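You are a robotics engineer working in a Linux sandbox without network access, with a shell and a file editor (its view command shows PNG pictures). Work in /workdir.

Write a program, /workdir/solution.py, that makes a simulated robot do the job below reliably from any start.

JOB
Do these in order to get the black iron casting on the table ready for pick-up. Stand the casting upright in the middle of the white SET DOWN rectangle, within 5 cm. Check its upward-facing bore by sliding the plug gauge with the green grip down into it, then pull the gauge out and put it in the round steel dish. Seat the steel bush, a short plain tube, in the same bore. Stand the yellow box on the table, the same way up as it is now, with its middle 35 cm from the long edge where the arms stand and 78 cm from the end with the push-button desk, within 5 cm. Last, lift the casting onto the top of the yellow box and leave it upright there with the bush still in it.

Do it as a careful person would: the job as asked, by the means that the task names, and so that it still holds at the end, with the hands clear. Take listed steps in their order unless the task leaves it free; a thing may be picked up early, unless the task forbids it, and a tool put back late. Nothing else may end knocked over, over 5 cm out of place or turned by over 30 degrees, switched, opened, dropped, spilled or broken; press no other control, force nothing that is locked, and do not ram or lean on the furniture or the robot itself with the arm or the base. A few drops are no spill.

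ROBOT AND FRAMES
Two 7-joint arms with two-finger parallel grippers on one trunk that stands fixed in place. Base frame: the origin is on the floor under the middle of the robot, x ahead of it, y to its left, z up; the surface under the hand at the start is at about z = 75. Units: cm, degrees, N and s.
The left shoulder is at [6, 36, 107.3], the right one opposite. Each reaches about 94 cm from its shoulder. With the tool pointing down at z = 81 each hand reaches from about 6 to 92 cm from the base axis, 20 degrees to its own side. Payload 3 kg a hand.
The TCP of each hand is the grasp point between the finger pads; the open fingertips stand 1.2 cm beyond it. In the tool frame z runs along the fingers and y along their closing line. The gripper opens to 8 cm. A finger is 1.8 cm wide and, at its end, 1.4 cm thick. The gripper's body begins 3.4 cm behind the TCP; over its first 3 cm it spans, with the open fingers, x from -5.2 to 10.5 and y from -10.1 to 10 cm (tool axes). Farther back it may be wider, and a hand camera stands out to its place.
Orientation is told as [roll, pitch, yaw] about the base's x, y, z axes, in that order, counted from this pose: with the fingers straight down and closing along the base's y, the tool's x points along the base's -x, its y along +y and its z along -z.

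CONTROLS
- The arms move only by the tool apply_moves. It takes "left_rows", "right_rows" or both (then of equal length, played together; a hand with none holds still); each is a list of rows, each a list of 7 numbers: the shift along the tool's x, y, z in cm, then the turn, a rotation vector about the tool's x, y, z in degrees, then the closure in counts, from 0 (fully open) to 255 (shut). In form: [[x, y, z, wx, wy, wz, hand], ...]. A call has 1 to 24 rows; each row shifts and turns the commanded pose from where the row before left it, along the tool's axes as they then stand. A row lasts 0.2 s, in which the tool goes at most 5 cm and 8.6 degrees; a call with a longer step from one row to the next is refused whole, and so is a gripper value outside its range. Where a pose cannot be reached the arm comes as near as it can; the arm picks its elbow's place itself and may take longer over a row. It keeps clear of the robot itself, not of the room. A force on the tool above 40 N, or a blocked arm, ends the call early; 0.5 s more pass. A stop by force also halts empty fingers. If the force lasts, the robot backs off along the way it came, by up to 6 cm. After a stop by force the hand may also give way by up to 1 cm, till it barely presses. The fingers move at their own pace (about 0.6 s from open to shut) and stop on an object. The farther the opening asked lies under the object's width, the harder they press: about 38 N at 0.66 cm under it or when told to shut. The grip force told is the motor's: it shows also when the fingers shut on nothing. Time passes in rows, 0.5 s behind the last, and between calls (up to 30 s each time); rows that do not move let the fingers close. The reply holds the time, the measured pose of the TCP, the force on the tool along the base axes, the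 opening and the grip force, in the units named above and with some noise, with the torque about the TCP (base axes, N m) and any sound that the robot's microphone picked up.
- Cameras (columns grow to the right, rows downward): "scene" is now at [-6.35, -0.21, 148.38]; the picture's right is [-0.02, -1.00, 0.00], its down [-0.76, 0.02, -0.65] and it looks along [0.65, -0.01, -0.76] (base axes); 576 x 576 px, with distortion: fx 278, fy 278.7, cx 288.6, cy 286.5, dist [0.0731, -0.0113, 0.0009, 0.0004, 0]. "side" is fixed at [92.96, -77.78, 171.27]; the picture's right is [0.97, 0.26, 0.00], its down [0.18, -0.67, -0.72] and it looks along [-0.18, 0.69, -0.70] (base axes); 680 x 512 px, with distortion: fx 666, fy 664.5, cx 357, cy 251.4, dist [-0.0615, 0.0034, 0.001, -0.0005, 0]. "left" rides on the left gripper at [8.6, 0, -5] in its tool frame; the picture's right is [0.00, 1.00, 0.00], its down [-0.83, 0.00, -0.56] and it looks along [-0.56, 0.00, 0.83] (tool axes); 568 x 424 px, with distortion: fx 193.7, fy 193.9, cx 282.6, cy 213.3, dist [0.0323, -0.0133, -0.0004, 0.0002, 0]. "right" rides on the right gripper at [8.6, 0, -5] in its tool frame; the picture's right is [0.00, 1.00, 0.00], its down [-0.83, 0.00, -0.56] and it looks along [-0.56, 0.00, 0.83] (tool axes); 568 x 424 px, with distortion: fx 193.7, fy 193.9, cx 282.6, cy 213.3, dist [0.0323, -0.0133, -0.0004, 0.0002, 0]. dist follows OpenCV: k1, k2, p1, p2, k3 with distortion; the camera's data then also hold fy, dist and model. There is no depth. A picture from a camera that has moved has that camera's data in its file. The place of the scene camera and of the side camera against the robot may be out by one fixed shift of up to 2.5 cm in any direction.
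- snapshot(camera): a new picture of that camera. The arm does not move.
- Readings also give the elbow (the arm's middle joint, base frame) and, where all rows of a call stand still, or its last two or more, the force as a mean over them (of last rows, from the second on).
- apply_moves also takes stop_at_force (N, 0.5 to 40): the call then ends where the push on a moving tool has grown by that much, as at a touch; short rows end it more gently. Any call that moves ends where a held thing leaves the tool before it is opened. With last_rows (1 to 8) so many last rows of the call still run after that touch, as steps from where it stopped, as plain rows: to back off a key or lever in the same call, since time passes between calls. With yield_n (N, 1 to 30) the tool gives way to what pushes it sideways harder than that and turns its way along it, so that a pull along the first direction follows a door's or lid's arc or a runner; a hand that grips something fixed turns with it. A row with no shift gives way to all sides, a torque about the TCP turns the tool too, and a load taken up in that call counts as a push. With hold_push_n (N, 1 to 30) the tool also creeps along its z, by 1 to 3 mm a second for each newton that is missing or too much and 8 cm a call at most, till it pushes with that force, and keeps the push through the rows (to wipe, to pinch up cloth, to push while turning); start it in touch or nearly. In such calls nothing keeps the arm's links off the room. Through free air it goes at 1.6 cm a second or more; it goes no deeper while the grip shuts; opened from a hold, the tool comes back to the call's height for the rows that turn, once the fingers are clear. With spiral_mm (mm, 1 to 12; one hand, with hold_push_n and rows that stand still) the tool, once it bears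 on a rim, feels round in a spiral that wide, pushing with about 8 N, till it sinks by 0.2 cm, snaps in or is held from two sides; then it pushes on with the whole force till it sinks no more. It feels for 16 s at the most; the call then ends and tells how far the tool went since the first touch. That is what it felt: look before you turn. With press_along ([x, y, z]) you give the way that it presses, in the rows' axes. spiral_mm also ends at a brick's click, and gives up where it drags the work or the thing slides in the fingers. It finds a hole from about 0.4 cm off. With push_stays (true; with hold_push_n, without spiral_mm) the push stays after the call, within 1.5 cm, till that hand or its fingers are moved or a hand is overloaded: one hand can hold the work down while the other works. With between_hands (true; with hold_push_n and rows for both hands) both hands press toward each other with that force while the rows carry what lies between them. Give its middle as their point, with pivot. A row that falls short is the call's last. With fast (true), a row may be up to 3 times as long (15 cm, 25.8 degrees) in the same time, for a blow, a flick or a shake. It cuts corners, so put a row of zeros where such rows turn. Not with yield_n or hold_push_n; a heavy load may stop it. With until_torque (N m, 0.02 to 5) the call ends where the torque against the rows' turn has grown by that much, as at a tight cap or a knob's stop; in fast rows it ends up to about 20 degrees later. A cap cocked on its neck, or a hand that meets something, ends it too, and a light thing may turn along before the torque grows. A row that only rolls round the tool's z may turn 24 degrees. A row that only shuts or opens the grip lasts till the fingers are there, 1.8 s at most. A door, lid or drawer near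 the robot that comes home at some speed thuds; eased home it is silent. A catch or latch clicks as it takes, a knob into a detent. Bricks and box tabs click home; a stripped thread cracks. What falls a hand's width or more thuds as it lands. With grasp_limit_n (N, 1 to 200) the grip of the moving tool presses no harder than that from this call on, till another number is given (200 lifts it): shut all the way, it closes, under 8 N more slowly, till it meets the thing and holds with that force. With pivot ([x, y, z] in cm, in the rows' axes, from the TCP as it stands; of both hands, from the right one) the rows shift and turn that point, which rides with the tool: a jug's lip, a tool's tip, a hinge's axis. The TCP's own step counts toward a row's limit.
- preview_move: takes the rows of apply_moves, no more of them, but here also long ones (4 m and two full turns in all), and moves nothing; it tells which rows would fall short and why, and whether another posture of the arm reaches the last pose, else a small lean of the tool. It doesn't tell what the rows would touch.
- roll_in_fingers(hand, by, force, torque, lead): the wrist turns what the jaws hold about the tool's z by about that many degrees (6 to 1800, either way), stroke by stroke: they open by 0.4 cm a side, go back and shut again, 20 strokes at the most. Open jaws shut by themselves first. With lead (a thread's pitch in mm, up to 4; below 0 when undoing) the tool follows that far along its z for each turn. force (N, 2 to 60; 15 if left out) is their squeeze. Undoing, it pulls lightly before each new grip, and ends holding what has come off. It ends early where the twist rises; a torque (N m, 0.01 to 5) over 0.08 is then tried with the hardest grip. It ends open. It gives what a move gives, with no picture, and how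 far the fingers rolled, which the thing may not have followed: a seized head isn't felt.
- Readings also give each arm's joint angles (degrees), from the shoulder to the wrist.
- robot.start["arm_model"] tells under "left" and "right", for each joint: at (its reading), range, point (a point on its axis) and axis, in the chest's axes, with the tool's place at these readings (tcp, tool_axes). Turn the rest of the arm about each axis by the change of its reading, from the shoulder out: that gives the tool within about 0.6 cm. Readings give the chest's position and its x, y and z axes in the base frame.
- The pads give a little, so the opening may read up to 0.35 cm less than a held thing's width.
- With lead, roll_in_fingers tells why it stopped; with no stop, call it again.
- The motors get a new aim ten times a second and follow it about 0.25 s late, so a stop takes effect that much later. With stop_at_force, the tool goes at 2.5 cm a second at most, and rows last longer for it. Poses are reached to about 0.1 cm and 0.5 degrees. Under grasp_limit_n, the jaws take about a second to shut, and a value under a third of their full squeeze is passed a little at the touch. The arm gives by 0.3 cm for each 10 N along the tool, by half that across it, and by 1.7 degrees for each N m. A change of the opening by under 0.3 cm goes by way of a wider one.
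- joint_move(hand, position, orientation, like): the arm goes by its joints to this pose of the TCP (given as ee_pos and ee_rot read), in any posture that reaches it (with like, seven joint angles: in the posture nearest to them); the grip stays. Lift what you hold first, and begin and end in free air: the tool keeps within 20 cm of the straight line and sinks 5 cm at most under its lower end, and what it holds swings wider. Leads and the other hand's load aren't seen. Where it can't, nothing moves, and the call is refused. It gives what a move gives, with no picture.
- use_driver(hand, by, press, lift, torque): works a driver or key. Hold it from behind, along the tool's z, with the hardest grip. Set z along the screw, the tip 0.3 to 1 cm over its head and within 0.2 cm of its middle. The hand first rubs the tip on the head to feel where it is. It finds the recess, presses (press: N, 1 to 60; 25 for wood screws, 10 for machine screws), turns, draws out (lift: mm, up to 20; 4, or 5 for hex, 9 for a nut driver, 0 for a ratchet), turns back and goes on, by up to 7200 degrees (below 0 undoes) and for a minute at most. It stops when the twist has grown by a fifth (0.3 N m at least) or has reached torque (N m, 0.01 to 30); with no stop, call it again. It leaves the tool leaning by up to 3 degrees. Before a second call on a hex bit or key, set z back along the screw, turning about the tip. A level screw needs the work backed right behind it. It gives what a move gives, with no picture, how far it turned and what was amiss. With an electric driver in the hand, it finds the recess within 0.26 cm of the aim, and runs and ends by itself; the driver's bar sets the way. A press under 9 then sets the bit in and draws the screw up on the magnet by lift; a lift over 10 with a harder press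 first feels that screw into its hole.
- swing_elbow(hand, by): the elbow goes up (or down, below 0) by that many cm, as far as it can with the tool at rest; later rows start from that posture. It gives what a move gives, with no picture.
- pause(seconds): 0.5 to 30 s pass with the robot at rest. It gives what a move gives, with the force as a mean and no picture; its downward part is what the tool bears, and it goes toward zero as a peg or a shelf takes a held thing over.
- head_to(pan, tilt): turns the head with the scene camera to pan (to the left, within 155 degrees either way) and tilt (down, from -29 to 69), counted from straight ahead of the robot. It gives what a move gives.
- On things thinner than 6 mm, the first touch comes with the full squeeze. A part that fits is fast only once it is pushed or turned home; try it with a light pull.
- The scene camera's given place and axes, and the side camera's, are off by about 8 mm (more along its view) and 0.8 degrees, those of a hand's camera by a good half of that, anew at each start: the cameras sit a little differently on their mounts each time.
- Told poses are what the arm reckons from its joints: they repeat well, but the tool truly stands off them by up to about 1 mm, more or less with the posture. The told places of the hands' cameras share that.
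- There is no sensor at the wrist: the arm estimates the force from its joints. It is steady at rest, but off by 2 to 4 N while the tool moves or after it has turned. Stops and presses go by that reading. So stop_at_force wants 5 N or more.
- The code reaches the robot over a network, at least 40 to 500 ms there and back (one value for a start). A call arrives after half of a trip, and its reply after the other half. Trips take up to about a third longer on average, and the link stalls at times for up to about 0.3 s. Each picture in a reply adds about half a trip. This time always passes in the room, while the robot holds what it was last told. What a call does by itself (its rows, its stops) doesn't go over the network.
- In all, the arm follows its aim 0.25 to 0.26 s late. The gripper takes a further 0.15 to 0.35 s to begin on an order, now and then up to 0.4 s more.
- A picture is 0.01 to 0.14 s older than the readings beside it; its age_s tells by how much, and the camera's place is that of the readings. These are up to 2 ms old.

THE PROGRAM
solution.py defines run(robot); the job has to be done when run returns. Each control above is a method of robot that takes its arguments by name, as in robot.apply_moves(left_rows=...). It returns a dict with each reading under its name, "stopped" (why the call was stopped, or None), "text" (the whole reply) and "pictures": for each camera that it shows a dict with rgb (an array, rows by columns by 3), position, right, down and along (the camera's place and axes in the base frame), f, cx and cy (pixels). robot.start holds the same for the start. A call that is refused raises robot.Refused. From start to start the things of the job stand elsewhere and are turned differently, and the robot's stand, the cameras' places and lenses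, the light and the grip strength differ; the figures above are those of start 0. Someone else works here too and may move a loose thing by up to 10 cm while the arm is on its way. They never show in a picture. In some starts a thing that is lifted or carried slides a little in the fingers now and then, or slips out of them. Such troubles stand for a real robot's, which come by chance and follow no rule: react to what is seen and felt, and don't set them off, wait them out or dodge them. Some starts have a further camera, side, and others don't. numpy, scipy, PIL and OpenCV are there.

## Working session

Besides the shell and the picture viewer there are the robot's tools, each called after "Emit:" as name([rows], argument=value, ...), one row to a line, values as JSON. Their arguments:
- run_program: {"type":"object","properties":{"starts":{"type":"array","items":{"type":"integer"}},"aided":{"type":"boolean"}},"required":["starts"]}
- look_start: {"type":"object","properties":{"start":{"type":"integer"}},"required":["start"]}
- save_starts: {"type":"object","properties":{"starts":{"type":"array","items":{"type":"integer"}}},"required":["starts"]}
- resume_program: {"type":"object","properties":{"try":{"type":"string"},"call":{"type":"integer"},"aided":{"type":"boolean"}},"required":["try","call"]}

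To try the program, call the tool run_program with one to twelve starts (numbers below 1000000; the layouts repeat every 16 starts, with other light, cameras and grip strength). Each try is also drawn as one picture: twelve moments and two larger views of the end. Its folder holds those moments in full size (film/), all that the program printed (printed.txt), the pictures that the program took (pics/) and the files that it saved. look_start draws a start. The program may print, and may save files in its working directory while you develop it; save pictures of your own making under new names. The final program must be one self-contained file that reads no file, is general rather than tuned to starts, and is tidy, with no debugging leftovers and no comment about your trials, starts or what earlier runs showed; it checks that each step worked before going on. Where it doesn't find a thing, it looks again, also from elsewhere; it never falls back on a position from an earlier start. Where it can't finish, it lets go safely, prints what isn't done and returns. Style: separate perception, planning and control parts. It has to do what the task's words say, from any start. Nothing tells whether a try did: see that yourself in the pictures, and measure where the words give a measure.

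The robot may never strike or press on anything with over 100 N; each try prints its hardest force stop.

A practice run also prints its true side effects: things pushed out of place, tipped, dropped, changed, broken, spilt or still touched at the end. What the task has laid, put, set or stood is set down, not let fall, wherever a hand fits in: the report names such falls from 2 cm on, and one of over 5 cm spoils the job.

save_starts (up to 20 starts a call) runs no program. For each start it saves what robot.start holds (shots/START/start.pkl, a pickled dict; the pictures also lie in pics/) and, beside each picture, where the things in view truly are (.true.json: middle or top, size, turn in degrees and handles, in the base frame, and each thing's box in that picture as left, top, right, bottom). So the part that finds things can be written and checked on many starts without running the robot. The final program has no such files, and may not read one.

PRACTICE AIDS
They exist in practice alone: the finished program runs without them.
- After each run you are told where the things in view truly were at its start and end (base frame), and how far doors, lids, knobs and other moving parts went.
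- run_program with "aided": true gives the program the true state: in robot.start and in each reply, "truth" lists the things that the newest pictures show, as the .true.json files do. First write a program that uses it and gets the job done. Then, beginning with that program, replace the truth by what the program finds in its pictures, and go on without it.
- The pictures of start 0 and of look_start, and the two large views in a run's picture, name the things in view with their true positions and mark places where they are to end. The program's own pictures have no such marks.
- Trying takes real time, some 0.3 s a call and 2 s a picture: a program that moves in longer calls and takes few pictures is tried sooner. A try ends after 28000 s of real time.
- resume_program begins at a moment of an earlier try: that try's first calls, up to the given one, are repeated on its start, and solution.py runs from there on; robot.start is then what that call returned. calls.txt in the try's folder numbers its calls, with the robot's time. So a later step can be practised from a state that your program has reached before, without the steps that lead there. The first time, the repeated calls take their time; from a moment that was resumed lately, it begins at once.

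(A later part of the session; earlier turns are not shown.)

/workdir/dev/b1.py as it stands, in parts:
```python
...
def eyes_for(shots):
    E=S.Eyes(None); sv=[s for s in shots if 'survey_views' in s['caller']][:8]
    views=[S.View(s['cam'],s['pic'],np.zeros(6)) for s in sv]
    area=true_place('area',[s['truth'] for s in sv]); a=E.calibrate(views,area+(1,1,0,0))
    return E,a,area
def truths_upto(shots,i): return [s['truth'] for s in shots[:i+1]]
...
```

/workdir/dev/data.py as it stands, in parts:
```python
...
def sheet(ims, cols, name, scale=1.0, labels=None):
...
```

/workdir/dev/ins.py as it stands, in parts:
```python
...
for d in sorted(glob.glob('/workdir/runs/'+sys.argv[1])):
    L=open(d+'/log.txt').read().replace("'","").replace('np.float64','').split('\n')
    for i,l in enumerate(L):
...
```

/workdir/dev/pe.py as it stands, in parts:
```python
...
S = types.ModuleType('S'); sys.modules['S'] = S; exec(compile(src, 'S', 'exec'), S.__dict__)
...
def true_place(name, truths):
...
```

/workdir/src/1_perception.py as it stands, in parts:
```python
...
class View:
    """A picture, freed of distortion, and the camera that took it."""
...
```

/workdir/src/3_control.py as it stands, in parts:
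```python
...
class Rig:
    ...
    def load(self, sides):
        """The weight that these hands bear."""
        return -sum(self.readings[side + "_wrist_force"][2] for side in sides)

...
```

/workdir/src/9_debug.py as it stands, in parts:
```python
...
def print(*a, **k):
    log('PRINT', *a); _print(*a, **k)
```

```bash
cd /workdir && sed -n '44,64p' runs/031_start14/log.txt | sed "s/'//g; s/np.float64//g; s/array//g" | cut -c1-420; echo; sed -n '174,188p' runs/031_start14/log.txt | sed "s/'//g; s/np.float64//g; s/array//g" | cut -c1-330; echo; sed -n '249,330p' runs/031_start14/log.txt | sed "s/'//g; s/np.float64//g; s/array//g" | grep -v confirmed | cut -c1-400
```

```text
likeliest [casting, casting] -> (0.72, ([39.94, -7.91, 75.  , 96.48])) (0.1s)
likeliest [casting, casting] -> (0.63, ([39.99, -7.8 , 75.  , 96.94])) (0.1s)
   t76 travel (l, [42.88, -2.51, 88.24], [276.0, 22.0], F, [1, 0, 0], w, 3.78, 0, q, [0, 17, 45, 142, 14, 10, -56]) (r, [35.58, -8.68, 92.43], [97.0, 28.0], F, [-2, -1, -4], w, 3.78, 0, q, [10, -14, 31, 158, 64, 33, -111]) 
   t79 feel (l, [42.86, -2.56, 84.18], [276.0, 22.0], F, [-1, 2, 1], w, 3.78, 0, q, [6, 24, 38, 141, 11, 4, -54]) (r, [35.58, -8.65, 88.41], [97.0, 28.0], F, [0, 0, 1], w, 3.78, 0, q, [11, -5, 31, 157, 71, 26, -119]) 
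likeliest [casting, casting] -> (0.63, ([39.89, -8.  , 75.  , 96.22])) (0.1s)
likeliest [casting, casting] -> (0.61, ([39.99, -7.72, 75.  , 96.79])) (0.1s)
   t80 travel (l, [42.8, -2.64, 84.19], [276.0, 22.0], F, [0, 0, 2], w, 3.78, 0, q, [6, 24, 38, 141, 10, 4, -55]) (r, [35.59, -8.57, 88.42], [97.0, 28.0], F, [0, 0, 0], w, 3.78, 0, q, [11, -4, 31, 157, 71, 26, -119]) 
   t83 feel (l, [42.83, -2.64, 79.28], [276.0, 22.0], F, [1, 0, 0], w, 3.78, 0, q, [11, 32, 32, 139, 8, -2, -55]) (r, [35.59, -8.57, 83.45], [97.0, 28.0], F, [1, 0, 0], w, 3.78, 0, q, [12, 7, 32, 154, 81, 19, -132]) 
   t87 set_opening (l, [42.87, -2.62, 79.27], [276.0, 22.0], F, [2, 2, 0], w, 1.91, 7, q, [11, 32, 32, 139, 8, -2, -55]) (r, [35.35, -8.62, 83.42], [97.0, 28.0], F, [-5, -1, 0], w, 1.6, 8, q, [12, 7, 32, 154, 82, 19, -132]) 
   t89 travel (l, [42.87, -2.62, 79.27], [276.0, 22.0], F, [1, 2, -3], w, 1.91, 7, q, [11, 32, 32, 139, 8, -2, -55]) (r, [35.35, -8.63, 83.42], [97.0, 28.0], F, [0, 0, 0], w, 1.6, 8, q, [12, 7, 32, 154, 82, 19, -133]) 
   t91 set_opening (l, [42.87, -2.62, 79.27], [276.0, 22.0], F, [0, 2, 0], w, 1.91, 27, q, [11, 32, 32, 139, 8, -2, -55]) (r, [35.35, -8.62, 83.42], [97.0, 28.0], F, [-1, -2, 0], w, 1.6, 29, q, [12, 7, 32, 154, 82, 19, -133]) 
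   t93 move_casting (l, [42.65, -2.59, 80.41], [277.0, 23.0], F, [0, -2, -16], w, 1.91, 27, q, [9, 30, 34, 140, 8, -1, -55]) (r, [35.18, -8.42, 84.91], [97.0, 27.0], F, [-1, 2, -17], w, 1.6, 30, q, [12, 4, 32, 155, 77, 20, -126]) stopped in row 6 (right hand): the force on the tool passed its limit at 40 N (the readings are from after the stop); the commanded pose is now the measured one
PRINT   STOP t93 casting_to_area
PRINT Setback: stopped in row 6 (right hand): the force on the tool passed its limit at 40 N (the readings are from after the stop); th
   t94 move_casting (l, [42.99, -2.76, 80.33], [276.0, 22.0], F, [0, -3, -19], w, 1.91, 27, q, [11, 30, 32, 139, 8, 0, -54]) (r, [35.45, -8.6, 84.67], [97.0, 28.0], F, [0, 4, -16], w, 1.6, 30, q, [12, 4, 32, 155, 80, 20, -130]) 
   t96 feel (l, [42.93, -2.75, 79.46], [276.0, 22.0], F, [-1, -2, -13], w, 1.91, 27, q, [11, 32, 32, 139, 8, -2, -54]) (r, [35.42, -8.71, 83.72], [97.0, 28.0], F, [1, 1, -18], w, 1.6, 30, q, [12, 6, 32, 154, 81, 19, -132]) stopped in row 4 (right hand): the force on the tool changed by as much as was asked; the commanded pose now lies on the rows line, as far along as the tool got
   t97 travel (l, [42.97, -2.7, 79.4], [276.0, 22.0], F, [-1, -4, -6], w, 1.91, 27, q, [11, 31, 32, 138, 8, -1, -54]) (r, [35.47, -8.69, 83.62], [97.0, 28.0], F, [-1, 0, -13], w, 1.6, 30, q, [12, 7, 31, 154, 82, 20, -133]) 
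   t98 travel (l, [42.98, -2.69, 79.36], [276.0, 22.0], F, [-2, -2, 0], w, 1.91, 27, q, [11, 32, 32, 138, 8, -1, -54]) (r, [35.48, -8.73, 83.52], [97.0, 28.0], F, [3, -2, -10], w, 1.6, 30, q, [12, 7, 31, 154, 83, 19, -134]) 
   t99 travel (l, [42.98, -2.69, 79.36], [276.0, 22.0], F, [-2, -2, 4], w, 1.91, 27, q, [11, 32, 32, 138, 8, -2, -54]) (r, [35.48, -8.73, 83.53], [97.0, 28.0], F, [0, -2, -2], w, 1.6, 29, q, [12, 7, 31, 154, 82, 19, -133]) 
   t102 set_opening (l, [42.9, -2.7, 79.36], [276.0, 22.0], F, [-1, -1, 0], w, 3.31, 0, q, [11, 32, 32, 139, 8, -2, -54]) (r, [35.38, -8.7, 83.43], [97.0, 28.0], F, [0, 1, 0], w, 3.31, 0, q, [12, 7, 32, 154, 82, 19, -133]) 
   t106 travel (l, [42.64, 0.35, 95.1], [276.0, 22.0], F, [0, -1, 0], w, 3.31, 0, q, [-22, 0, 66, 143, 37, 24, -73]) (r, [35.83, -12.45, 98.91], [97.0, 28.0], F, [1, 0, 0], w, 3.31, 0, q, [8, -28, 24, 160, 54, 48, -105]) 

   t275 travel (l, [42.94, -2.65, 84.23], [277.0, 22.0], F, [0, 0, -1], w, 3.78, 0, q, [6, 24, 38, 141, 11, 4, -55]) (r, [35.63, -8.7, 88.39], [97.0, 28.0], F, [1, 0, 1], w, 3.78, 0, q, [11, -4, 31, 157, 71, 26, -120]) 
   t278 feel (l, [42.9, -2.64, 79.23], [277.0, 22.0], F, [0, 1, 2], w, 3.78, 0, q, [11, 32, 32, 139, 9, -2, -55]) (r, [35.65, -8.65, 83.44], [97.0, 28.0], F, [-2, -1, 0], w, 3.78, 0, q, [11, 7, 32, 154, 82, 19, -133]) 
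   t282 set_opening (l, [42.93, -2.62, 79.24], [277.0, 22.0], F, [2, 3, 1], w, 1.91, 6, q, [11, 32, 32, 139, 8, -2, -55]) (r, [35.46, -8.7, 83.41], [97.0, 28.0], F, [-7, -3, 2], w, 1.6, 9, q, [11, 7, 32, 154, 82, 19, -133]) 
   t283 travel (l, [42.93, -2.62, 79.24], [277.0, 22.0], F, [0, 2, 1], w, 1.91, 6, q, [11, 32, 32, 139, 8, -2, -55]) (r, [35.46, -8.7, 83.41], [97.0, 28.0], F, [-1, -1, 1], w, 1.6, 9, q, [11, 7, 32, 154, 82, 19, -133]) 
   t285 set_opening (l, [42.93, -2.62, 79.24], [277.0, 22.0], F, [-1, 2, 1], w, 1.91, 27, q, [12, 32, 32, 139, 8, -2, -55]) (r, [35.46, -8.7, 83.41], [97.0, 28.0], F, [-1, -2, 0], w, 1.6, 30, q, [11, 7, 32, 154, 82, 19, -133]) 
   t287 move_casting (l, [42.94, -2.65, 82.19], [277.0, 22.0], F, [1, 1, -14], w, 1.91, 27, q, [8, 27, 36, 140, 9, 1, -54]) (r, [35.46, -8.67, 86.43], [97.0, 28.0], F, [-1, -2, -19], w, 1.6, 30, q, [11, 0, 32, 156, 75, 23, -124]) 
   t288 move_casting (l, [42.94, -2.64, 82.75], [277.0, 22.0], F, [0, 1, -14], w, 1.91, 27, q, [7, 26, 36, 140, 10, 2, -54]) (r, [35.48, -8.64, 86.99], [97.0, 28.0], F, [-1, -1, -20], w, 1.6, 30, q, [11, -1, 31, 157, 74, 24, -123]) 
   t294 move_casting (l, [64.86, 18.5, 82.65], [270.0, 22.0], F, [0, 0, -11], w, 1.91, 28, q, [-23, 38, 37, 116, 0, 29, -83]) (r, [56.72, 13.39, 86.9], [90.0, 28.0], F, [-1, 1, -19], w, 1.6, 30, q, [30, 37, 15, 103, 30, 26, -76]) 
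   t294 move_casting (l, [64.86, 18.49, 82.03], [270.0, 22.0], F, [0, -1, -11], w, 1.91, 27, q, [-23, 39, 36, 116, 0, 28, -83]) (r, [56.71, 13.4, 86.27], [90.0, 28.0], F, [-1, 0, -19], w, 1.6, 30, q, [29, 38, 15, 103, 30, 25, -76]) 
   t297 feel (l, [64.87, 18.58, 79.38], [270.0, 22.0], F, [2, 0, -16], w, 1.91, 27, q, [-21, 42, 34, 116, -1, 26, -83]) (r, [56.74, 13.41, 83.54], [90.0, 28.0], F, [-1, 1, -17], w, 1.6, 30, q, [28, 41, 16, 102, 31, 22, -78]) stopped in row 8 (left hand): the force on the tool changed by as much as was asked; the commanded pose n
   t298 travel (l, [64.86, 18.55, 79.36], [270.0, 22.0], F, [3, 0, -8], w, 1.91, 27, q, [-21, 42, 34, 115, -1, 26, -83]) (r, [56.68, 13.37, 83.49], [90.0, 28.0], F, [-1, -1, -13], w, 1.6, 30, q, [28, 41, 17, 102, 31, 22, -79]) 
   t299 travel (l, [64.87, 18.54, 79.36], [270.0, 22.0], F, [1, -2, -2], w, 1.91, 27, q, [-21, 42, 34, 115, -1, 26, -83]) (r, [56.68, 13.36, 83.48], [90.0, 28.0], F, [-3, -1, -8], w, 1.6, 30, q, [28, 41, 16, 102, 31, 22, -78]) 
   t300 travel (l, [64.87, 18.54, 79.36], [270.0, 22.0], F, [-1, -2, 5], w, 1.91, 27, q, [-21, 42, 34, 115, -1, 26, -83]) (r, [56.68, 13.36, 83.48], [90.0, 28.0], F, [-4, -1, -3], w, 1.6, 30, q, [28, 41, 16, 102, 31, 22, -78]) 
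   t304 set_opening (l, [64.76, 18.53, 79.39], [270.0, 22.0], F, [0, 0, 0], w, 3.31, 0, q, [-21, 42, 34, 116, -1, 25, -83]) (r, [56.64, 13.34, 83.41], [90.0, 28.0], F, [1, -1, 0], w, 3.31, 0, q, [29, 41, 16, 102, 30, 22, -78]) 
   t307 travel (l, [64.77, 21.52, 95.04], [270.0, 22.0], F, [0, 0, -1], w, 3.31, 0, q, [-34, 23, 45, 117, 8, 43, -87]) (r, [56.71, 9.63, 98.82], [90.0, 28.0], F, [0, 0, 1], w, 3.31, 0, q, [25, 22, 15, 108, 28, 36, -73]) 

likeliest [bush, bush] -> (0.79, ([68.74, -2.24, 75.  ,  0.  ])) (0.1s)
   t398 travel (l, [68.78, -2.2, 82.91], [-75.0, 0.0], F, [-2, 2, 1], w, 5.19, 0, q, [24, 51, 10, 78, -10, 52, -38]) 
   t399 travel (l, [68.67, -2.31, 82.88], [-75.0, 0.0], F, [-1, 1, 0], w, 5.19, 0, q, [24, 51, 10, 78, -10, 52, -38]) 
   t401 feel (l, [68.71, -2.31, 78.75], [-75.0, 0.0], F, [0, -1, 1], w, 5.19, 0, q, [24, 55, 9, 77, -10, 49, -38]) 
   t403 set_opening (l, [68.72, -2.31, 78.74], [-75.0, 0.0], F, [0, 0, 0], w, 2.77, 30, q, [24, 55, 9, 77, -10, 49, -38]) 
   t405 travel (l, [68.69, -2.3, 81.75], [-75.0, 0.0], F, [0, -1, -1], w, 2.77, 30, q, [24, 52, 10, 78, -10, 51, -38]) 
   t409 travel (l, [61.29, 13.58, 86.35], [-150.0, 0.0], F, [1, -2, 0], w, 2.77, 30, q, [-3, 28, 25, 117, -18, 39, -115]) 
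likeliest [casting, casting] -> (0.53, ([61.32, 13.53, 75.  , 89.94])) (0.1s)
held steel bush [0.01 0.02 0.05] 0
   t411 travel (l, [61.31, 13.58, 86.33], [-150.0, 0.0], F, [1, -2, -1], w, 2.77, 30, q, [-3, 28, 25, 117, -19, 39, -116]) 
   t411 travel (l, [61.32, 13.47, 86.29], [-150.0, 0.0], F, [1, -1, -1], w, 2.77, 30, q, [-3, 28, 25, 117, -19, 39, -116]) 
   t412 travel (l, [61.3, 13.43, 84.94], [-150.0, 0.0], F, [1, -1, -1], w, 2.77, 31, q, [-1, 29, 23, 117, -18, 38, -116]) 
   t417 feel (l, [61.37, 13.4, 81.31], [-150.0, 0.0], F, [0, 1, 1], w, 2.77, 30, q, [1, 34, 21, 116, -21, 34, -114]) 
   t419 set_opening (l, [61.34, 13.44, 81.3], [-150.0, 0.0], F, [0, 1, 2], w, 3.67, 0, q, [1, 34, 21, 116, -21, 34, -114]) 
   t420 travel (l, [61.28, 13.49, 84.93], [-150.0, 0.0], F, [0, 1, 0], w, 3.67, 0, q, [-1, 29, 23, 117, -19, 38, -116]) 
   t422 set_opening (l, [61.28, 13.48, 85.07], [-150.0, 0.0], F, [0, 1, 1], w, 0.0, 23, q, [-1, 29, 24, 117, -19, 38, -116]) 
   t424 feel (l, [61.4, 13.48, 82.67], [-150.0, -0.0], F, [0, 0, 1], w, 0.0, 0, q, [0, 32, 22, 116, -20, 36, -114]) stopped in row 7 (left hand): the force on the tool passed its limit at 40 N (the readings are from after the stop); the commanded pose is now the measured one
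PRINT   STOP t424 seat_bush
PRINT Setback: stopped in row 7 (left hand): the force on the tool passed its limit at 40 N (the readings are from after the stop); the
   t426 set_opening (l, [61.39, 13.48, 82.67], [-150.0, -0.0], F, [-1, 0, 1], w, 0.0, 0, q, [0, 32, 22, 116, -20, 36, -114]) 
   t428 travel (l, [61.4, 13.48, 91.7], [-150.0, -0.0], F, [0, 0, 0], w, 0.0, 0, q, [-4, 22, 27, 116, -14, 45, -119]) 
STEP survey
   t437 travel (l, [38.99, 27.11, 106.96], [105.0, 0.0], F, [-3, 2, 2], w, 0.0, 0, q, [-27, -47, 37, 152, 28, 71, 95]) 
   t440 travel (l, [38.92, 23.99, 107.02], [35.0, -10.0], F, [-4, 0, 3], w, 0.0, 0, q, [-11, -35, 25, 148, 21, 73, 36]) 
   t444 travel (l, [44.96, 22.05, 107.04], [-55.0, 0.0], F, [-2, 1, 1], w, 0.0, 0, q, [4, -24, 15, 143, 7, 61, -41]) 
   t447 travel (l, [48.04, 19.05, 107.01], [-130.0, 0.0], F, [1, 0, 1], w, 0.0, 0, q, [16, -16, 6, 136, 2, 60, -110]) 
   t451 travel (l, [43.96, 28.03, 112.99], [-45.0, 0.0], F, [0, 0, 1], w, 0.0, 0, q, [-2, -31, 12, 140, 6, 71, -39]) 
   t452 swing left [ 44.  28. 113. -45.   0.] [ -2 -31  12 140   6  71 -39] -> [ 10 -30   1 140   0  70 -34] 1.2s
   t456 travel (r, [38.98, 5.98, 107.01], [-10.0, 0.0], F, [0, 0, 5], w, 3.31, 0, q, [10, -3, 41, 122, 2, 61, 60]) 
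   t458 travel (r, [37.03, 1.94, 106.98], [45.0, -5.0], F, [0, 0, 4], w, 3.31, 0, q, [13, -9, 36, 126, 6, 66, 1]) 
   t462 travel (r, [42.9, 3.99, 107.02], [125.0, 0.0], F, [-3, 1, 3], w, 3.31, 0, q, [16, -1, 31, 119, 0, 61, -78]) 
   t466 travel (r, [44.86, 9.05, 107.03], [200.0, 0.0], F, [-3, 0, 3], w, 3.31, 0, q, [16, 10, 35, 108, -6, 64, -146]) 
likeliest [box, box] -> (0.26, ([ 81.81, -29.52,  75.  , 269.65])) (1.8s)
   t473 travel (r, [74.57, -33.62, 117.66], [30.0, 10.0], F, [0, 2, 3], w, 3.31, 0, q, [-3, 18, 5, 82, 3, 72, -30]) 
   t477 travel (r, [75.12, -18.17, 115.03], [-60.0, 24.0], F, [2, 2, 5], w, 3.31, 0, q, [24, 26, -5, 74, -23, 76, 85]) 
likeliest [box, box] -> (0.73, ([ 81.67, -30.06,  75.  , 269.28])) (2.2s)
likeliest [casting, casting] -> (1.3, ([61.31, 13.65, 75.  , 90.93])) (1.9s)
likeliest [dish, dish] -> (1.4, ([35.17, 41.12, 75.  , -0.2 ])) (0.5s)
likeliest [gauge, gauge] -> (1.18, ([35.02, 41.17, 76.4 ,  0.  ])) (2.9s)
likeliest [bush, bush] -> (0.46, ([61.31, 13.57, 76.2 , 90.93])) (1.8s)
likeliest [bush, lying bush] -> (0.39, ([51.53, 34.59, 75.  , 89.73, 90.  ])) (5.1s)
PRINT Setback: the bush is not to be seen
STEP survey
   t496 travel (r, [41.91, -43.98, 113.02], [40.0, 0.0], F, [0, 0, 4], w, 3.31, 0, q, [12, -37, -20, 143, -13, 72, -41]) 
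   t497 swing right [ 42. -44. 113.  40.   0.] [ 12 -37 -20 143 -13  72 -41] -> [  2 -35 -12 143  -7  72 -46] 1.1s
   t501 travel (l, [46.95, 20.13, 106.87], [70.0, 0.0], F, [-3, 2, 2], w, 0.0, 0, q, [-7, -21, 26, 139, 10, 60, 83]) 
   t504 travel (l, [46.91, 17.05, 106.95], [-0.0, -10.0], F, [-3, 2, 1], w, 0.0, 0, q, [3, -12, 19, 130, 8, 71, 18]) 
   t508 travel (l, [53.0, 15.05, 106.94], [-90.0, 0.0], F, [-1, 0, 1], w, 0.0, 0, q, [9, -6, 14, 125, 2, 60, -68]) 
   t511 travel (l, [56.02, 12.07, 106.93], [-165.0, 0.0], F, [0, 0, 2], w, 0.0, 0, q, [12, 1, 14, 117, 0, 61, -139]) 
   t515 travel (l, [43.92, 27.99, 112.86], [-45.0, 0.0], F, [-1, 0, 0], w, 0.0, 0, q, [-6, -32, 15, 140, 8, 71, -40]) 
   t517 swing left [ 44.  28. 113. -45.   0.] [ -6 -32  15 140   8  71 -40] -> [ 11 -30   1 140   1  71 -34] 1.3s
   t520 travel (r, [46.95, -0.91, 107.02], [-45.0, 0.0], F, [1, 0, 4], w, 3.31, 0, q, [4, -1, 36, 120, 1, 62, 85]) 
   t523 travel (r, [45.0, -4.92, 106.99], [10.0, -5.0], F, [0, 1, 4], w, 3.31, 0, q, [6, -7, 31, 124, 6, 66, 24]) 
   t526 travel (r, [51.01, -2.93, 107.0], [90.0, 0.0], F, [-2, 1, 3], w, 3.31, 0, q, [7, 2, 29, 116, -1, 62, -53]) 
   t529 travel (r, [52.96, 2.04, 106.97], [165.0, 0.0], F, [-4, 0, 4], w, 3.31, 0, q, [8, 12, 34, 106, -7, 65, -121]) 
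likeliest [box, box] -> (0.29, ([ 81.58, -29.76,  75.  , 269.22])) (1.8s)
   t536 travel (r, [74.4, -33.87, 117.41], [30.0, 10.0], F, [0, 1, 4], w, 3.31, 0, q, [-7, 18, 9, 82, 2, 72, -29]) 
   t541 travel (r, [74.99, -18.48, 114.83], [-60.0, 24.0], F, [2, 2, 6], w, 3.31, 0, q, [18, 26, 2, 74, -25, 77, 86]) 
```

```bash
cd /workdir && sed -n '330,420p' runs/031_start14/log.txt | sed "s/'//g; s/np.float64//g; s/array//g" | grep -E "bush|PRINT" | cut -c1-200; echo ----; cat runs/031_start12/printed.txt | cut -c1-160; grep -E "gauge|PRINT|righting" runs/031_start12/log.txt | sed "s/'//g; s/np.float64//g; s/array//g" | cut -c1-220 | head -60; cat dev/data.py dev/pe.py dev/b1.py dev/b4.py | head -150
```

```text
likeliest [bush, bush] -> (0.94, ([61.28, 13.51, 76.2 , 91.  ])) (1.8s)
STEP seat_bush
errands [bush] -> [] (1.1s)
PRINT Setback: no hand can take the bush where it has to go
likeliest [bush, bush] -> (0.93, ([61.3 , 13.49, 76.2 , 90.92])) (1.7s)
STEP seat_bush
errands [bush] -> [] (1.2s)
PRINT Setback: no hand can take the bush where it has to go
likeliest [bush, bush] -> (0.89, ([61.31, 13.52, 76.2 , 91.11])) (1.6s)
STEP seat_bush
errands [bush] -> [] (1.0s)
PRINT Setback: no hand can take the bush where it has to go
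----
  STOP t102 casting_to_area
Setback: stopped in row 5 (left hand): the force on the tool passed its limit at 40 N (the readings are from after the stop); the
  STOP t182 check_bore
Setback: stopped in row 17 (left hand): the held thing left the tool; the commanded pose is now the measured one
  SLID plug gauge [0.   0.08 0.03] 180
Setback: the gauge did not go down into the bore
  SLID plug gauge [0.17 0.07 0.06] 180
Setback: the gauge did not go down into the bore
  SLID plug gauge [-0.09 -0.01  0.01] 180
Setback: the gauge did not go down into the bore
Setback: the gauge is not where it was
  STOP t1107 check_bore
Setback: stopped in row 2 (left hand): the held thing left the tool; the commanded pose is now the measured one
  STOP t1321 seat_bush
Setback: stopped in row 8 (left hand): the held thing left the tool; the commanded pose is now the measured one
  STOP t1404 seat_bush
Setback: stopped in row 2 (left hand): the held thing left the tool; the commanded pose is now the measured one
  STOP t1498 seat_bush
Setback: stopped in row 24 (right hand): the held thing left the tool; the commanded pose is now the measured one
  SLID steel bush [ 0.02  0.08 -0.  ] 180
The job is done.
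likeliest [gauge, gauge] -> (1.38, ([55.9 , 11.18, 75.  ,  0.  ])) (3.2s)
PRINT   STOP t102 casting_to_area
PRINT Setback: stopped in row 5 (left hand): the force on the tool passed its limit at 40 N (the readings are from after the stop); the
likeliest [gauge, gauge] -> (1.01, ([55.93, 11.22, 75.  ,  0.  ])) (1.3s)
errands [gauge] -> [(6.1, left, 0), (7.2, left, 12), (7.2, left, -12), (8.7, left, -24), (8.9, left, 24), (10.2, left, -36), (10.5, left, 36), (16.5, right, -36), (21.2, right, 36)] (3.9s)
likeliest [gauge, gauge] -> (0.6, ([55.77, 11.16, 75.  ,  0.  ])) (0.1s)
likeliest [gauge, gauge] -> (0.69, ([55.86, 11.04, 75.  ,  0.  ])) (0.1s)
PRINT   STOP t182 check_bore
PRINT Setback: stopped in row 17 (left hand): the held thing left the tool; the commanded pose is now the measured one
likeliest [gauge, gauge] -> (0.27, ([73.96, 68.35, 75.  ,  0.  ])) (3.0s)
likeliest [gauge, lying gauge] -> (1.42, ([ 53.1 ,  11.91,  75.  , 197.19,  90.  ])) (15.6s)
righting [gauge] -> (Hold(name=gauge, side=left, tilt=-65, height=5.8, width=1.8), (1.564385638874823), ([  53.67,   12.09,   76.82, -162.81,   25.  ]), ([ 53.1 ,  11.91,  75.  , 197.19])) (0.5s)
likeliest [gauge, lying gauge] -> (0.56, ([ 53.27,  11.81,  75.  , 196.85,  90.  ])) (0.7s)
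likeliest [gauge, lying gauge] -> (0.39, ([ 53.39,  11.88,  75.  , 197.05,  90.  ])) (0.7s)
likeliest [gauge, gauge] -> (0.68, ([ 53.12,  12.03,  75.  , 197.19])) (0.2s)
errands [gauge] -> [(6.1, left, 0), (7.2, left, 12), (7.2, left, -12), (8.7, left, -24), (8.9, left, 24), (10.2, left, -36), (10.5, left, 36), (21.2, right, 36)] (4.6s)
likeliest [gauge, gauge] -> (0.4, ([ 53.12,  12.08,  75.  , 197.19])) (0.1s)
likeliest [gauge, gauge] -> (0.52, ([ 53.12,  12.03,  75.  , 197.19])) (0.1s)
held plug gauge [0.   0.08 0.03] 180
PRINT   SLID plug gauge [0.   0.08 0.03] 180
PRINT Setback: the gauge did not go down into the bore
likeliest [gauge, gauge] -> (0.54, ([53.9 , 12.05, 75.  ,  0.  ])) (0.2s)
likeliest [gauge, gauge] -> (0.98, ([53.92, 12.08, 75.  ,  0.  ])) (2.8s)
errands [gauge] -> [(6.1, left, 0), (7.2, left, 12), (7.2, left, -12), (8.7, left, -24), (8.9, left, 24), (10.2, left, -36), (10.5, left, 36), (21.2, right, 36)] (4.4s)
likeliest [gauge, gauge] -> (0.4, ([53.82, 12.03, 75.  ,  0.  ])) (0.1s)
likeliest [gauge, gauge] -> (0.47, ([53.86, 11.93, 75.  ,  0.  ])) (0.1s)
held plug gauge [0.17 0.07 0.06] 180
PRINT   SLID plug gauge [0.17 0.07 0.06] 180
PRINT Setback: the gauge did not go down into the bore
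likeliest [gauge, gauge] -> (0.53, ([55.66, 11.97, 75.  ,  0.  ])) (0.2s)
likeliest [gauge, gauge] -> (0.92, ([55.69, 11.97, 75.  ,  0.  ])) (2.7s)
errands [gauge] -> [(6.1, left, 0), (7.2, left, 12), (7.2, left, -12), (8.7, left, -24), (8.9, left, 24), (10.2, left, -36), (10.5, left, 36), (21.1, right, 36)] (4.1s)
likeliest [gauge, gauge] -> (0.37, ([55.61, 11.92, 75.  ,  0.  ])) (0.1s)
likeliest [gauge, gauge] -> (0.44, ([55.57, 11.94, 75.  ,  0.  ])) (0.1s)
held plug gauge [-0.09 -0.01  0.01] 180
PRINT   SLID plug gauge [-0.09 -0.01  0.01] 180
PRINT Setback: the gauge did not go down into the bore
likeliest [gauge, gauge] -> (0.18, ([53.85, 12.66, 75.  ,  0.  ])) (0.2s)
PRINT Setback: the gauge is not where it was
likeliest [gauge, gauge] -> (0.26, ([35.96, 62.87, 75.  ,  0.  ])) (2.8s)
likeliest [gauge, lying gauge] -> (1.42, ([ 52.22,  12.07,  75.  , 179.97,  90.  ])) (14.7s)
righting [gauge] -> (Hold(name=gauge, side=left, tilt=-65, height=5.8, width=1.8), (1.395232803405428), ([  52.82,   12.07,   76.82, -180.03,   25.  ]), ([ 52.22,  12.07,  75.  , 179.97])) (0.4s)
likeliest [gauge, lying gauge] -> (0.7, ([ 51.96,  11.99,  75.  , 179.04,  90.  ])) (0.7s)
likeliest [gauge, lying gauge] -> (0.54, ([ 51.99,  11.98,  75.  , 179.26,  90.  ])) (0.7s)
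PRINT   STOP t1107 check_bore
PRINT Setback: stopped in row 2 (left hand): the held thing left the tool; the commanded pose is now the measured one
likeliest [gauge, gauge] -> (0.26, ([73.88, 68.12, 75.  ,  0.  ])) (2.6s)
likeliest [gauge, lying gauge] -> (1.46, ([ 52.26,  13.91,  75.  , 179.4 ,  90.  ])) (13.2s)
righting [gauge] -> (Hold(name=gauge, side=left, tilt=-65, height=5.8, width=1.8), (1.483489795176769), ([  52.86,   13.9 ,   76.82, -180.6 ,   25.  ]), ([ 52.26,  13.91,  75.  , 179.4 ])) (0.4s)
likeliest [gauge, lying gauge] -> (0.69, ([ 52.02,  13.86,  75.  , 179.04,  90.  ])) (0.6s)
likeliest [gauge, lying gauge] -> (0.52, ([ 51.95,  13.79,  75.  , 179.75,  90.  ])) (0.6s)
likeliest [gauge, gauge] -> (0.89, ([ 52.41,  14.16,  75.  , 179.4 ])) (0.2s)
errands [gauge] -> [(6.1, left, 0), (7.2, left, 12), (7.3, left, -12), (8.7, left, -24), (8.9, left, 24), (10.2, left, -36), (10.5, left, 36), (21.3, right, 36)] (4.2s)
likeliest [gauge, gauge] -> (0.58, ([ 52.36,  14.26,  75.  , 179.4 ])) (0.1s)
likeliest [gauge, gauge] -> (0.66, ([ 52.41,  14.18,  75.  , 179.4 ])) (0.1s)
held plug gauge [0.09 0.01 0.01] 0
STEP gauge_to_dish
held plug gauge [ 0.02  0.07 -0.02] 0
likeliest [gauge, gauge] -> (0.7, ([44.78, 28.21, 76.4 ,  0.16])) (0.2s)
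gauge_to_dish [] -> None (0.8s)
import pickle, glob, os, numpy as np, cv2
def runs(pat='02[2-9]*'):
    return sorted(d for d in glob.glob('/workdir/runs/'+pat) if os.path.exists(d+'/shots.pkl'))
def load(d):
    if not d.startswith('/'): d='/workdir/runs/'+d
    return pickle.load(open(d+'/shots.pkl','rb'))
def sheet(ims, cols, name, scale=1.0, labels=None):
    h=max(i.shape[0] for i in ims); w=max(i.shape[1] for i in ims)
    rows=(len(ims)+cols-1)//cols; out=np.zeros((rows*h,cols*w,3),np.uint8)
    for k,i in enumerate(ims):
        if i.ndim==2: i=np.dstack([i]*3)
        i=np.ascontiguousarray(np.clip(i,0,255).astype(np.uint8))
        if labels: cv2.putText(i,str(labels[k]),(3,12),0,0.42,(255,255,0),1)
        out[k//cols*h:k//cols*h+i.shape[0],k%cols*w:k%cols*w+i.shape[1]]=i
    if scale!=1: out=cv2.resize(out,None,fx=scale,fy=scale,interpolation=cv2.INTER_AREA if scale<1 else cv2.INTER_CUBIC)
    cv2.imwrite('/workdir/v/'+name+'.png',out[...,::-1])
"""offline harness for perception"""
import sys, types, numpy as np, cv2, time
from data import *
np.set_printoptions(precision=2, suppress=True, linewidth=200)
src = ''.join(open('/workdir/src/' + f).read() for f in ('0_shapes.py', '1_perception.py', '2_planning.py', '3_control.py', '4_job.py'))
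S = types.ModuleType('S'); sys.modules['S'] = S; exec(compile(src, 'S', 'exec'), S.__dict__)
TRUE = {"casting": "iron casting", "gauge": "plug gauge", "bush": "steel bush", "dish": "steel parts dish", "box": "yellow box", "area": "fixture table set-down area"}
def true_place(name, truths):
    T = {t['name']: t for tr in truths for t in tr}; t = T.get(TRUE[name])
    if t is None: return None
    if name == 'area': return np.array([*t['top'], 0.])
    if t['tilt'] > 5: return np.array([*t['centre'], t['yaw'], t['tilt']])
    p = np.array([*t['centre'][:2], t['foot_top_z'][0], t['yaw']], float)
    levels = 75 + np.array([0, 21.6, 1.2, 1.4, 22.8]); l = levels[np.abs(levels - p[2]).argmin()]
    if abs(l - p[2]) < 0.35: p[2] = l
    if name == 'casting':
        p = S.casting_about(p[:3], p[3])
        if 'bore' in T: p[:2] = T['bore']['top'][:2]
    return p
"""replay the calibration of a run, then the glances; errors in the tool frame"""
from pe import *
import sys, collections
def eyes_for(shots):
    E=S.Eyes(None); sv=[s for s in shots if 'survey_views' in s['caller']][:8]
    views=[S.View(s['cam'],s['pic'],np.zeros(6)) for s in sv]
    area=true_place('area',[s['truth'] for s in sv]); a=E.calibrate(views,area+(1,1,0,0))
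    return E,a,area
def truths_upto(shots,i): return [s['truth'] for s in shots[:i+1]]
if __name__=='__main__':
  out=collections.defaultdict(list)
  for d in runs(sys.argv[1]):
    shots=load(d); E,a,area=eyes_for(shots)
    print(d[-10:],a-area,E.mounts['left'],E.mounts['right'])
    for i,s in enumerate(shots):
        if 'glance' not in s['caller']: continue
        c=s['caller']; st=s['step']
        if 'reach_peg' in c: name='bush' if st=='seat_bush' else 'gauge'
        elif 'reach_walls' in c: name='casting'
        elif 'bring' in c: name='dish' if st=='gauge_to_dish' else 'casting'
        else: continue
        t=true_place(name,truths_upto(shots,i))
        if len(t)>4 or S.apart(t,s['pose'])>8: continue
        v=S.View(s['cam'],s['pic'],E.mounts[s['cam']])
        if 'bring' in c:
            h=S.Hold.by_top('bush' if st=='seat_bush' else 'gauge',s['cam'],s['pose'][4]); v.hide(h.hull(s['pose']))
        f=S.fit(name,[v],t.copy())
        e=S.to_local([0,0,0,s['pose'][3]],f[:3]-t[:3])
        key=(name,[x for x in c if x in('reach_peg','reach_walls','bring')][0], 'high' if s['pose'][2]-75-S.HEIGHTS[name]>6 else 'low')
        if name=='gauge': key=key[:2]+('high' if s['pose'][2]>91 else 'low',)
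        out[key].append(e[:2])
  for k,v in out.items():
    v=np.array(v); print(k,len(v),v.mean(0),v.std(0),np.abs(v).max(0))
from pe import *
D=pickle.load(open('held.pkl','rb'))
def draw(v,s,shape,place,box,z=5):
    pic=s['pic']; rgb=cv2.undistort(pic['rgb'],v.lens,np.array(pic['dist'],float))
    x0,y0,x1,y1=box; im=cv2.resize(rgb[y0:y1,x0:x1],None,fx=z,fy=z,interpolation=cv2.INTER_CUBIC); im=np.clip(255*(im/255.)**0.7,0,255).astype(np.uint8)
    for sh,p in zip(shape,place):
        u,w,nu,nv,wt=(e[0] for e in v.project(sh,p[None]))
        for a,b,c in zip(u,w,wt):
            if c>0: cv2.circle(im,(int((a-x0+.5)*z),int((b-y0+.5)*z)),1,(255,0,255),-1)
    return im
if __name__=='__main__':
  ims=[]
  for e in [e for e in D if e['name']=='gauge'][:4]:
    s=e['s']; v=S.View(s['cam'],s['pic'],e['mount']); p=np.array([*e['peg']['centre'][:2],e['peg']['centre'][2]-5.2,0])
    ims.append(draw(v,s,['gauge','ring'],[p,e['casting']],(242,160,326,355),5))
  sheet(ims,4,'held2')
```

```bash
cd /workdir && for r in 031_start12 031_start13 031_start10; do echo == $r; grep -B3 "held thing left the tool; the commanded pose is now the measured one$" runs/$r/log.txt | grep "^   t" | sed "s/'//g; s/np.float64//g; s/array//g; s/; the commanded.*//" | sed -E 's/, q, \[[^]]*\]//' | cut -c1-220; done; ls runs/031_start12; cat runs/031_start12/*.txt | grep -i -E "side effect|drop|fell|slip" | grep -v "held thing" | head
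```

```text
== 031_start12
   t176 set_opening (l, [55.94, 11.06, 84.43], [-60.0, 0.0], F, [0, 0, -1], w, 3.08, 43) 
   t178 travel (l, [55.91, 11.04, 87.48], [-60.0, 0.0], F, [1, -1, -4], w, 3.08, 43) 
   t182 travel (l, [64.12, 17.66, 96.99], [-115.0, -0.0], F, [1, 1, 0], w, 0.0, 31) stopped in row 17 (left hand): the held thing left the tool
   t1104 set_opening (l, [52.58, 11.93, 76.77], [-181.0, 25.0], F, [0, 2, 0], w, 1.85, 43) 
   t1106 travel (l, [52.63, 11.96, 79.86], [-181.0, 25.0], F, [0, 0, -1], w, 1.85, 0) 
   t1107 travel (l, [52.61, 11.96, 79.87], [-181.0, 25.0], F, [0, 0, -1], w, 0.0, 33) stopped in row 2 (left hand): the held thing left the tool
   t1317 set_opening (l, [70.8, 8.62, 78.76], [-45.0, 0.0], F, [-2, -1, 1], w, 2.79, 43) 
   t1318 travel (l, [70.8, 8.61, 81.69], [-45.0, 0.0], F, [-1, -1, 0], w, 2.79, 43) 
   t1321 travel (l, [70.86, 9.06, 91.23], [-48.0, 0.0], F, [0, 0, 0], w, 0.0, 34) stopped in row 8 (left hand): the held thing left the tool
   t1401 set_opening (l, [68.15, 5.69, 76.85], [-132.0, 25.0], F, [0, 0, 1], w, 2.75, 43) 
   t1403 travel (l, [68.1, 5.7, 79.88], [-132.0, 25.0], F, [0, -1, -1], w, 2.79, 0) 
   t1404 travel (l, [68.15, 5.68, 80.01], [-132.0, 25.0], F, [-1, 0, 1], w, 0.0, 30) stopped in row 2 (left hand): the held thing left the tool
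   t1491 set_opening (r, [73.23, -2.14, 76.81], [52.0, 25.0], F, [1, 1, 0], w, 2.7, 43) 
   t1492 travel (r, [73.17, -2.15, 79.76], [52.0, 25.0], F, [1, 0, -2], w, 2.7, 43) 
   t1498 travel (r, [73.78, -1.08, 81.85], [150.0, -53.0], F, [4, 1, 2], w, 0.0, 34) stopped in row 24 (right hand): the held thing left the tool
== 031_start13
   t223 set_opening (l, [54.0, -0.93, 78.68], [-75.0, 0.0], F, [1, -2, 1], w, 2.81, 26) 
   t225 travel (l, [54.01, -0.9, 81.72], [-75.0, 0.0], F, [0, -2, -1], w, 2.91, 0) 
   t226 travel (l, [54.04, -0.87, 81.79], [-75.0, 0.0], F, [-1, -1, -1], w, 0.0, 21) stopped in row 1 (left hand): the held thing left the tool
== 031_start10
   t290 set_opening (l, [61.05, -9.18, 78.79], [-75.0, 0.0], F, [1, 3, 1], w, 2.71, 42) 
   t292 travel (l, [61.06, -9.19, 81.77], [-75.0, 0.0], F, [1, 2, -2], w, 2.71, 42) 
   t296 travel (l, [61.25, 12.82, 91.37], [-134.0, 0.0], F, [0, 0, 0], w, 0.0, 32) stopped in row 17 (left hand): the held thing left the tool
calls.txt
film
film.png
log.txt
pics
printed.txt
shots.pkl
solution.py
```

```bash
cd /workdir/dev && cat > c1.py <<'E'
from pe import *
from b1 import eyes_for, truths_upto
shots=load('031_start12'); E,a,area=eyes_for(shots)
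ims=[];labels=[]
for i,s in enumerate(shots):
    t=true_place('gauge',truths_upto(shots,i))
    if t is None or len(t)<5 or s['cam']=='scene': continue
    if not any(x['name']=='plug gauge' for x in s['truth']): continue
    v=S.View(s['cam'],s['pic'],E.mounts[s['cam']])
    p=(t[:3]-v.point)@v.axes@v.lens.T; u,w=p[:2]/p[2]; r=int(8*v.lens[0,0]/p[2])
    if not(r<u<568-r and r<w<290): continue
    rgb=cv2.undistort(s['pic']['rgb'],v.lens,np.array(s['pic']['dist'],float))
    im=cv2.resize(rgb[int(w)-r:int(w)+r,int(u)-r:int(u)+r],(240,240),interpolation=cv2.INTER_CUBIC)
    ims.append(im); labels.append('%d %s t%d y%d d%d'%(i,s['caller'][-2][:8],t[4],t[3],p[2]))
print(len(ims)); k=np.linspace(0,len(ims)-1,24).astype(int)
sheet([ims[i] for i in k],6,'lyg',labels=[labels[i] for i in k])
E
python c1.py
```

```text
61
```

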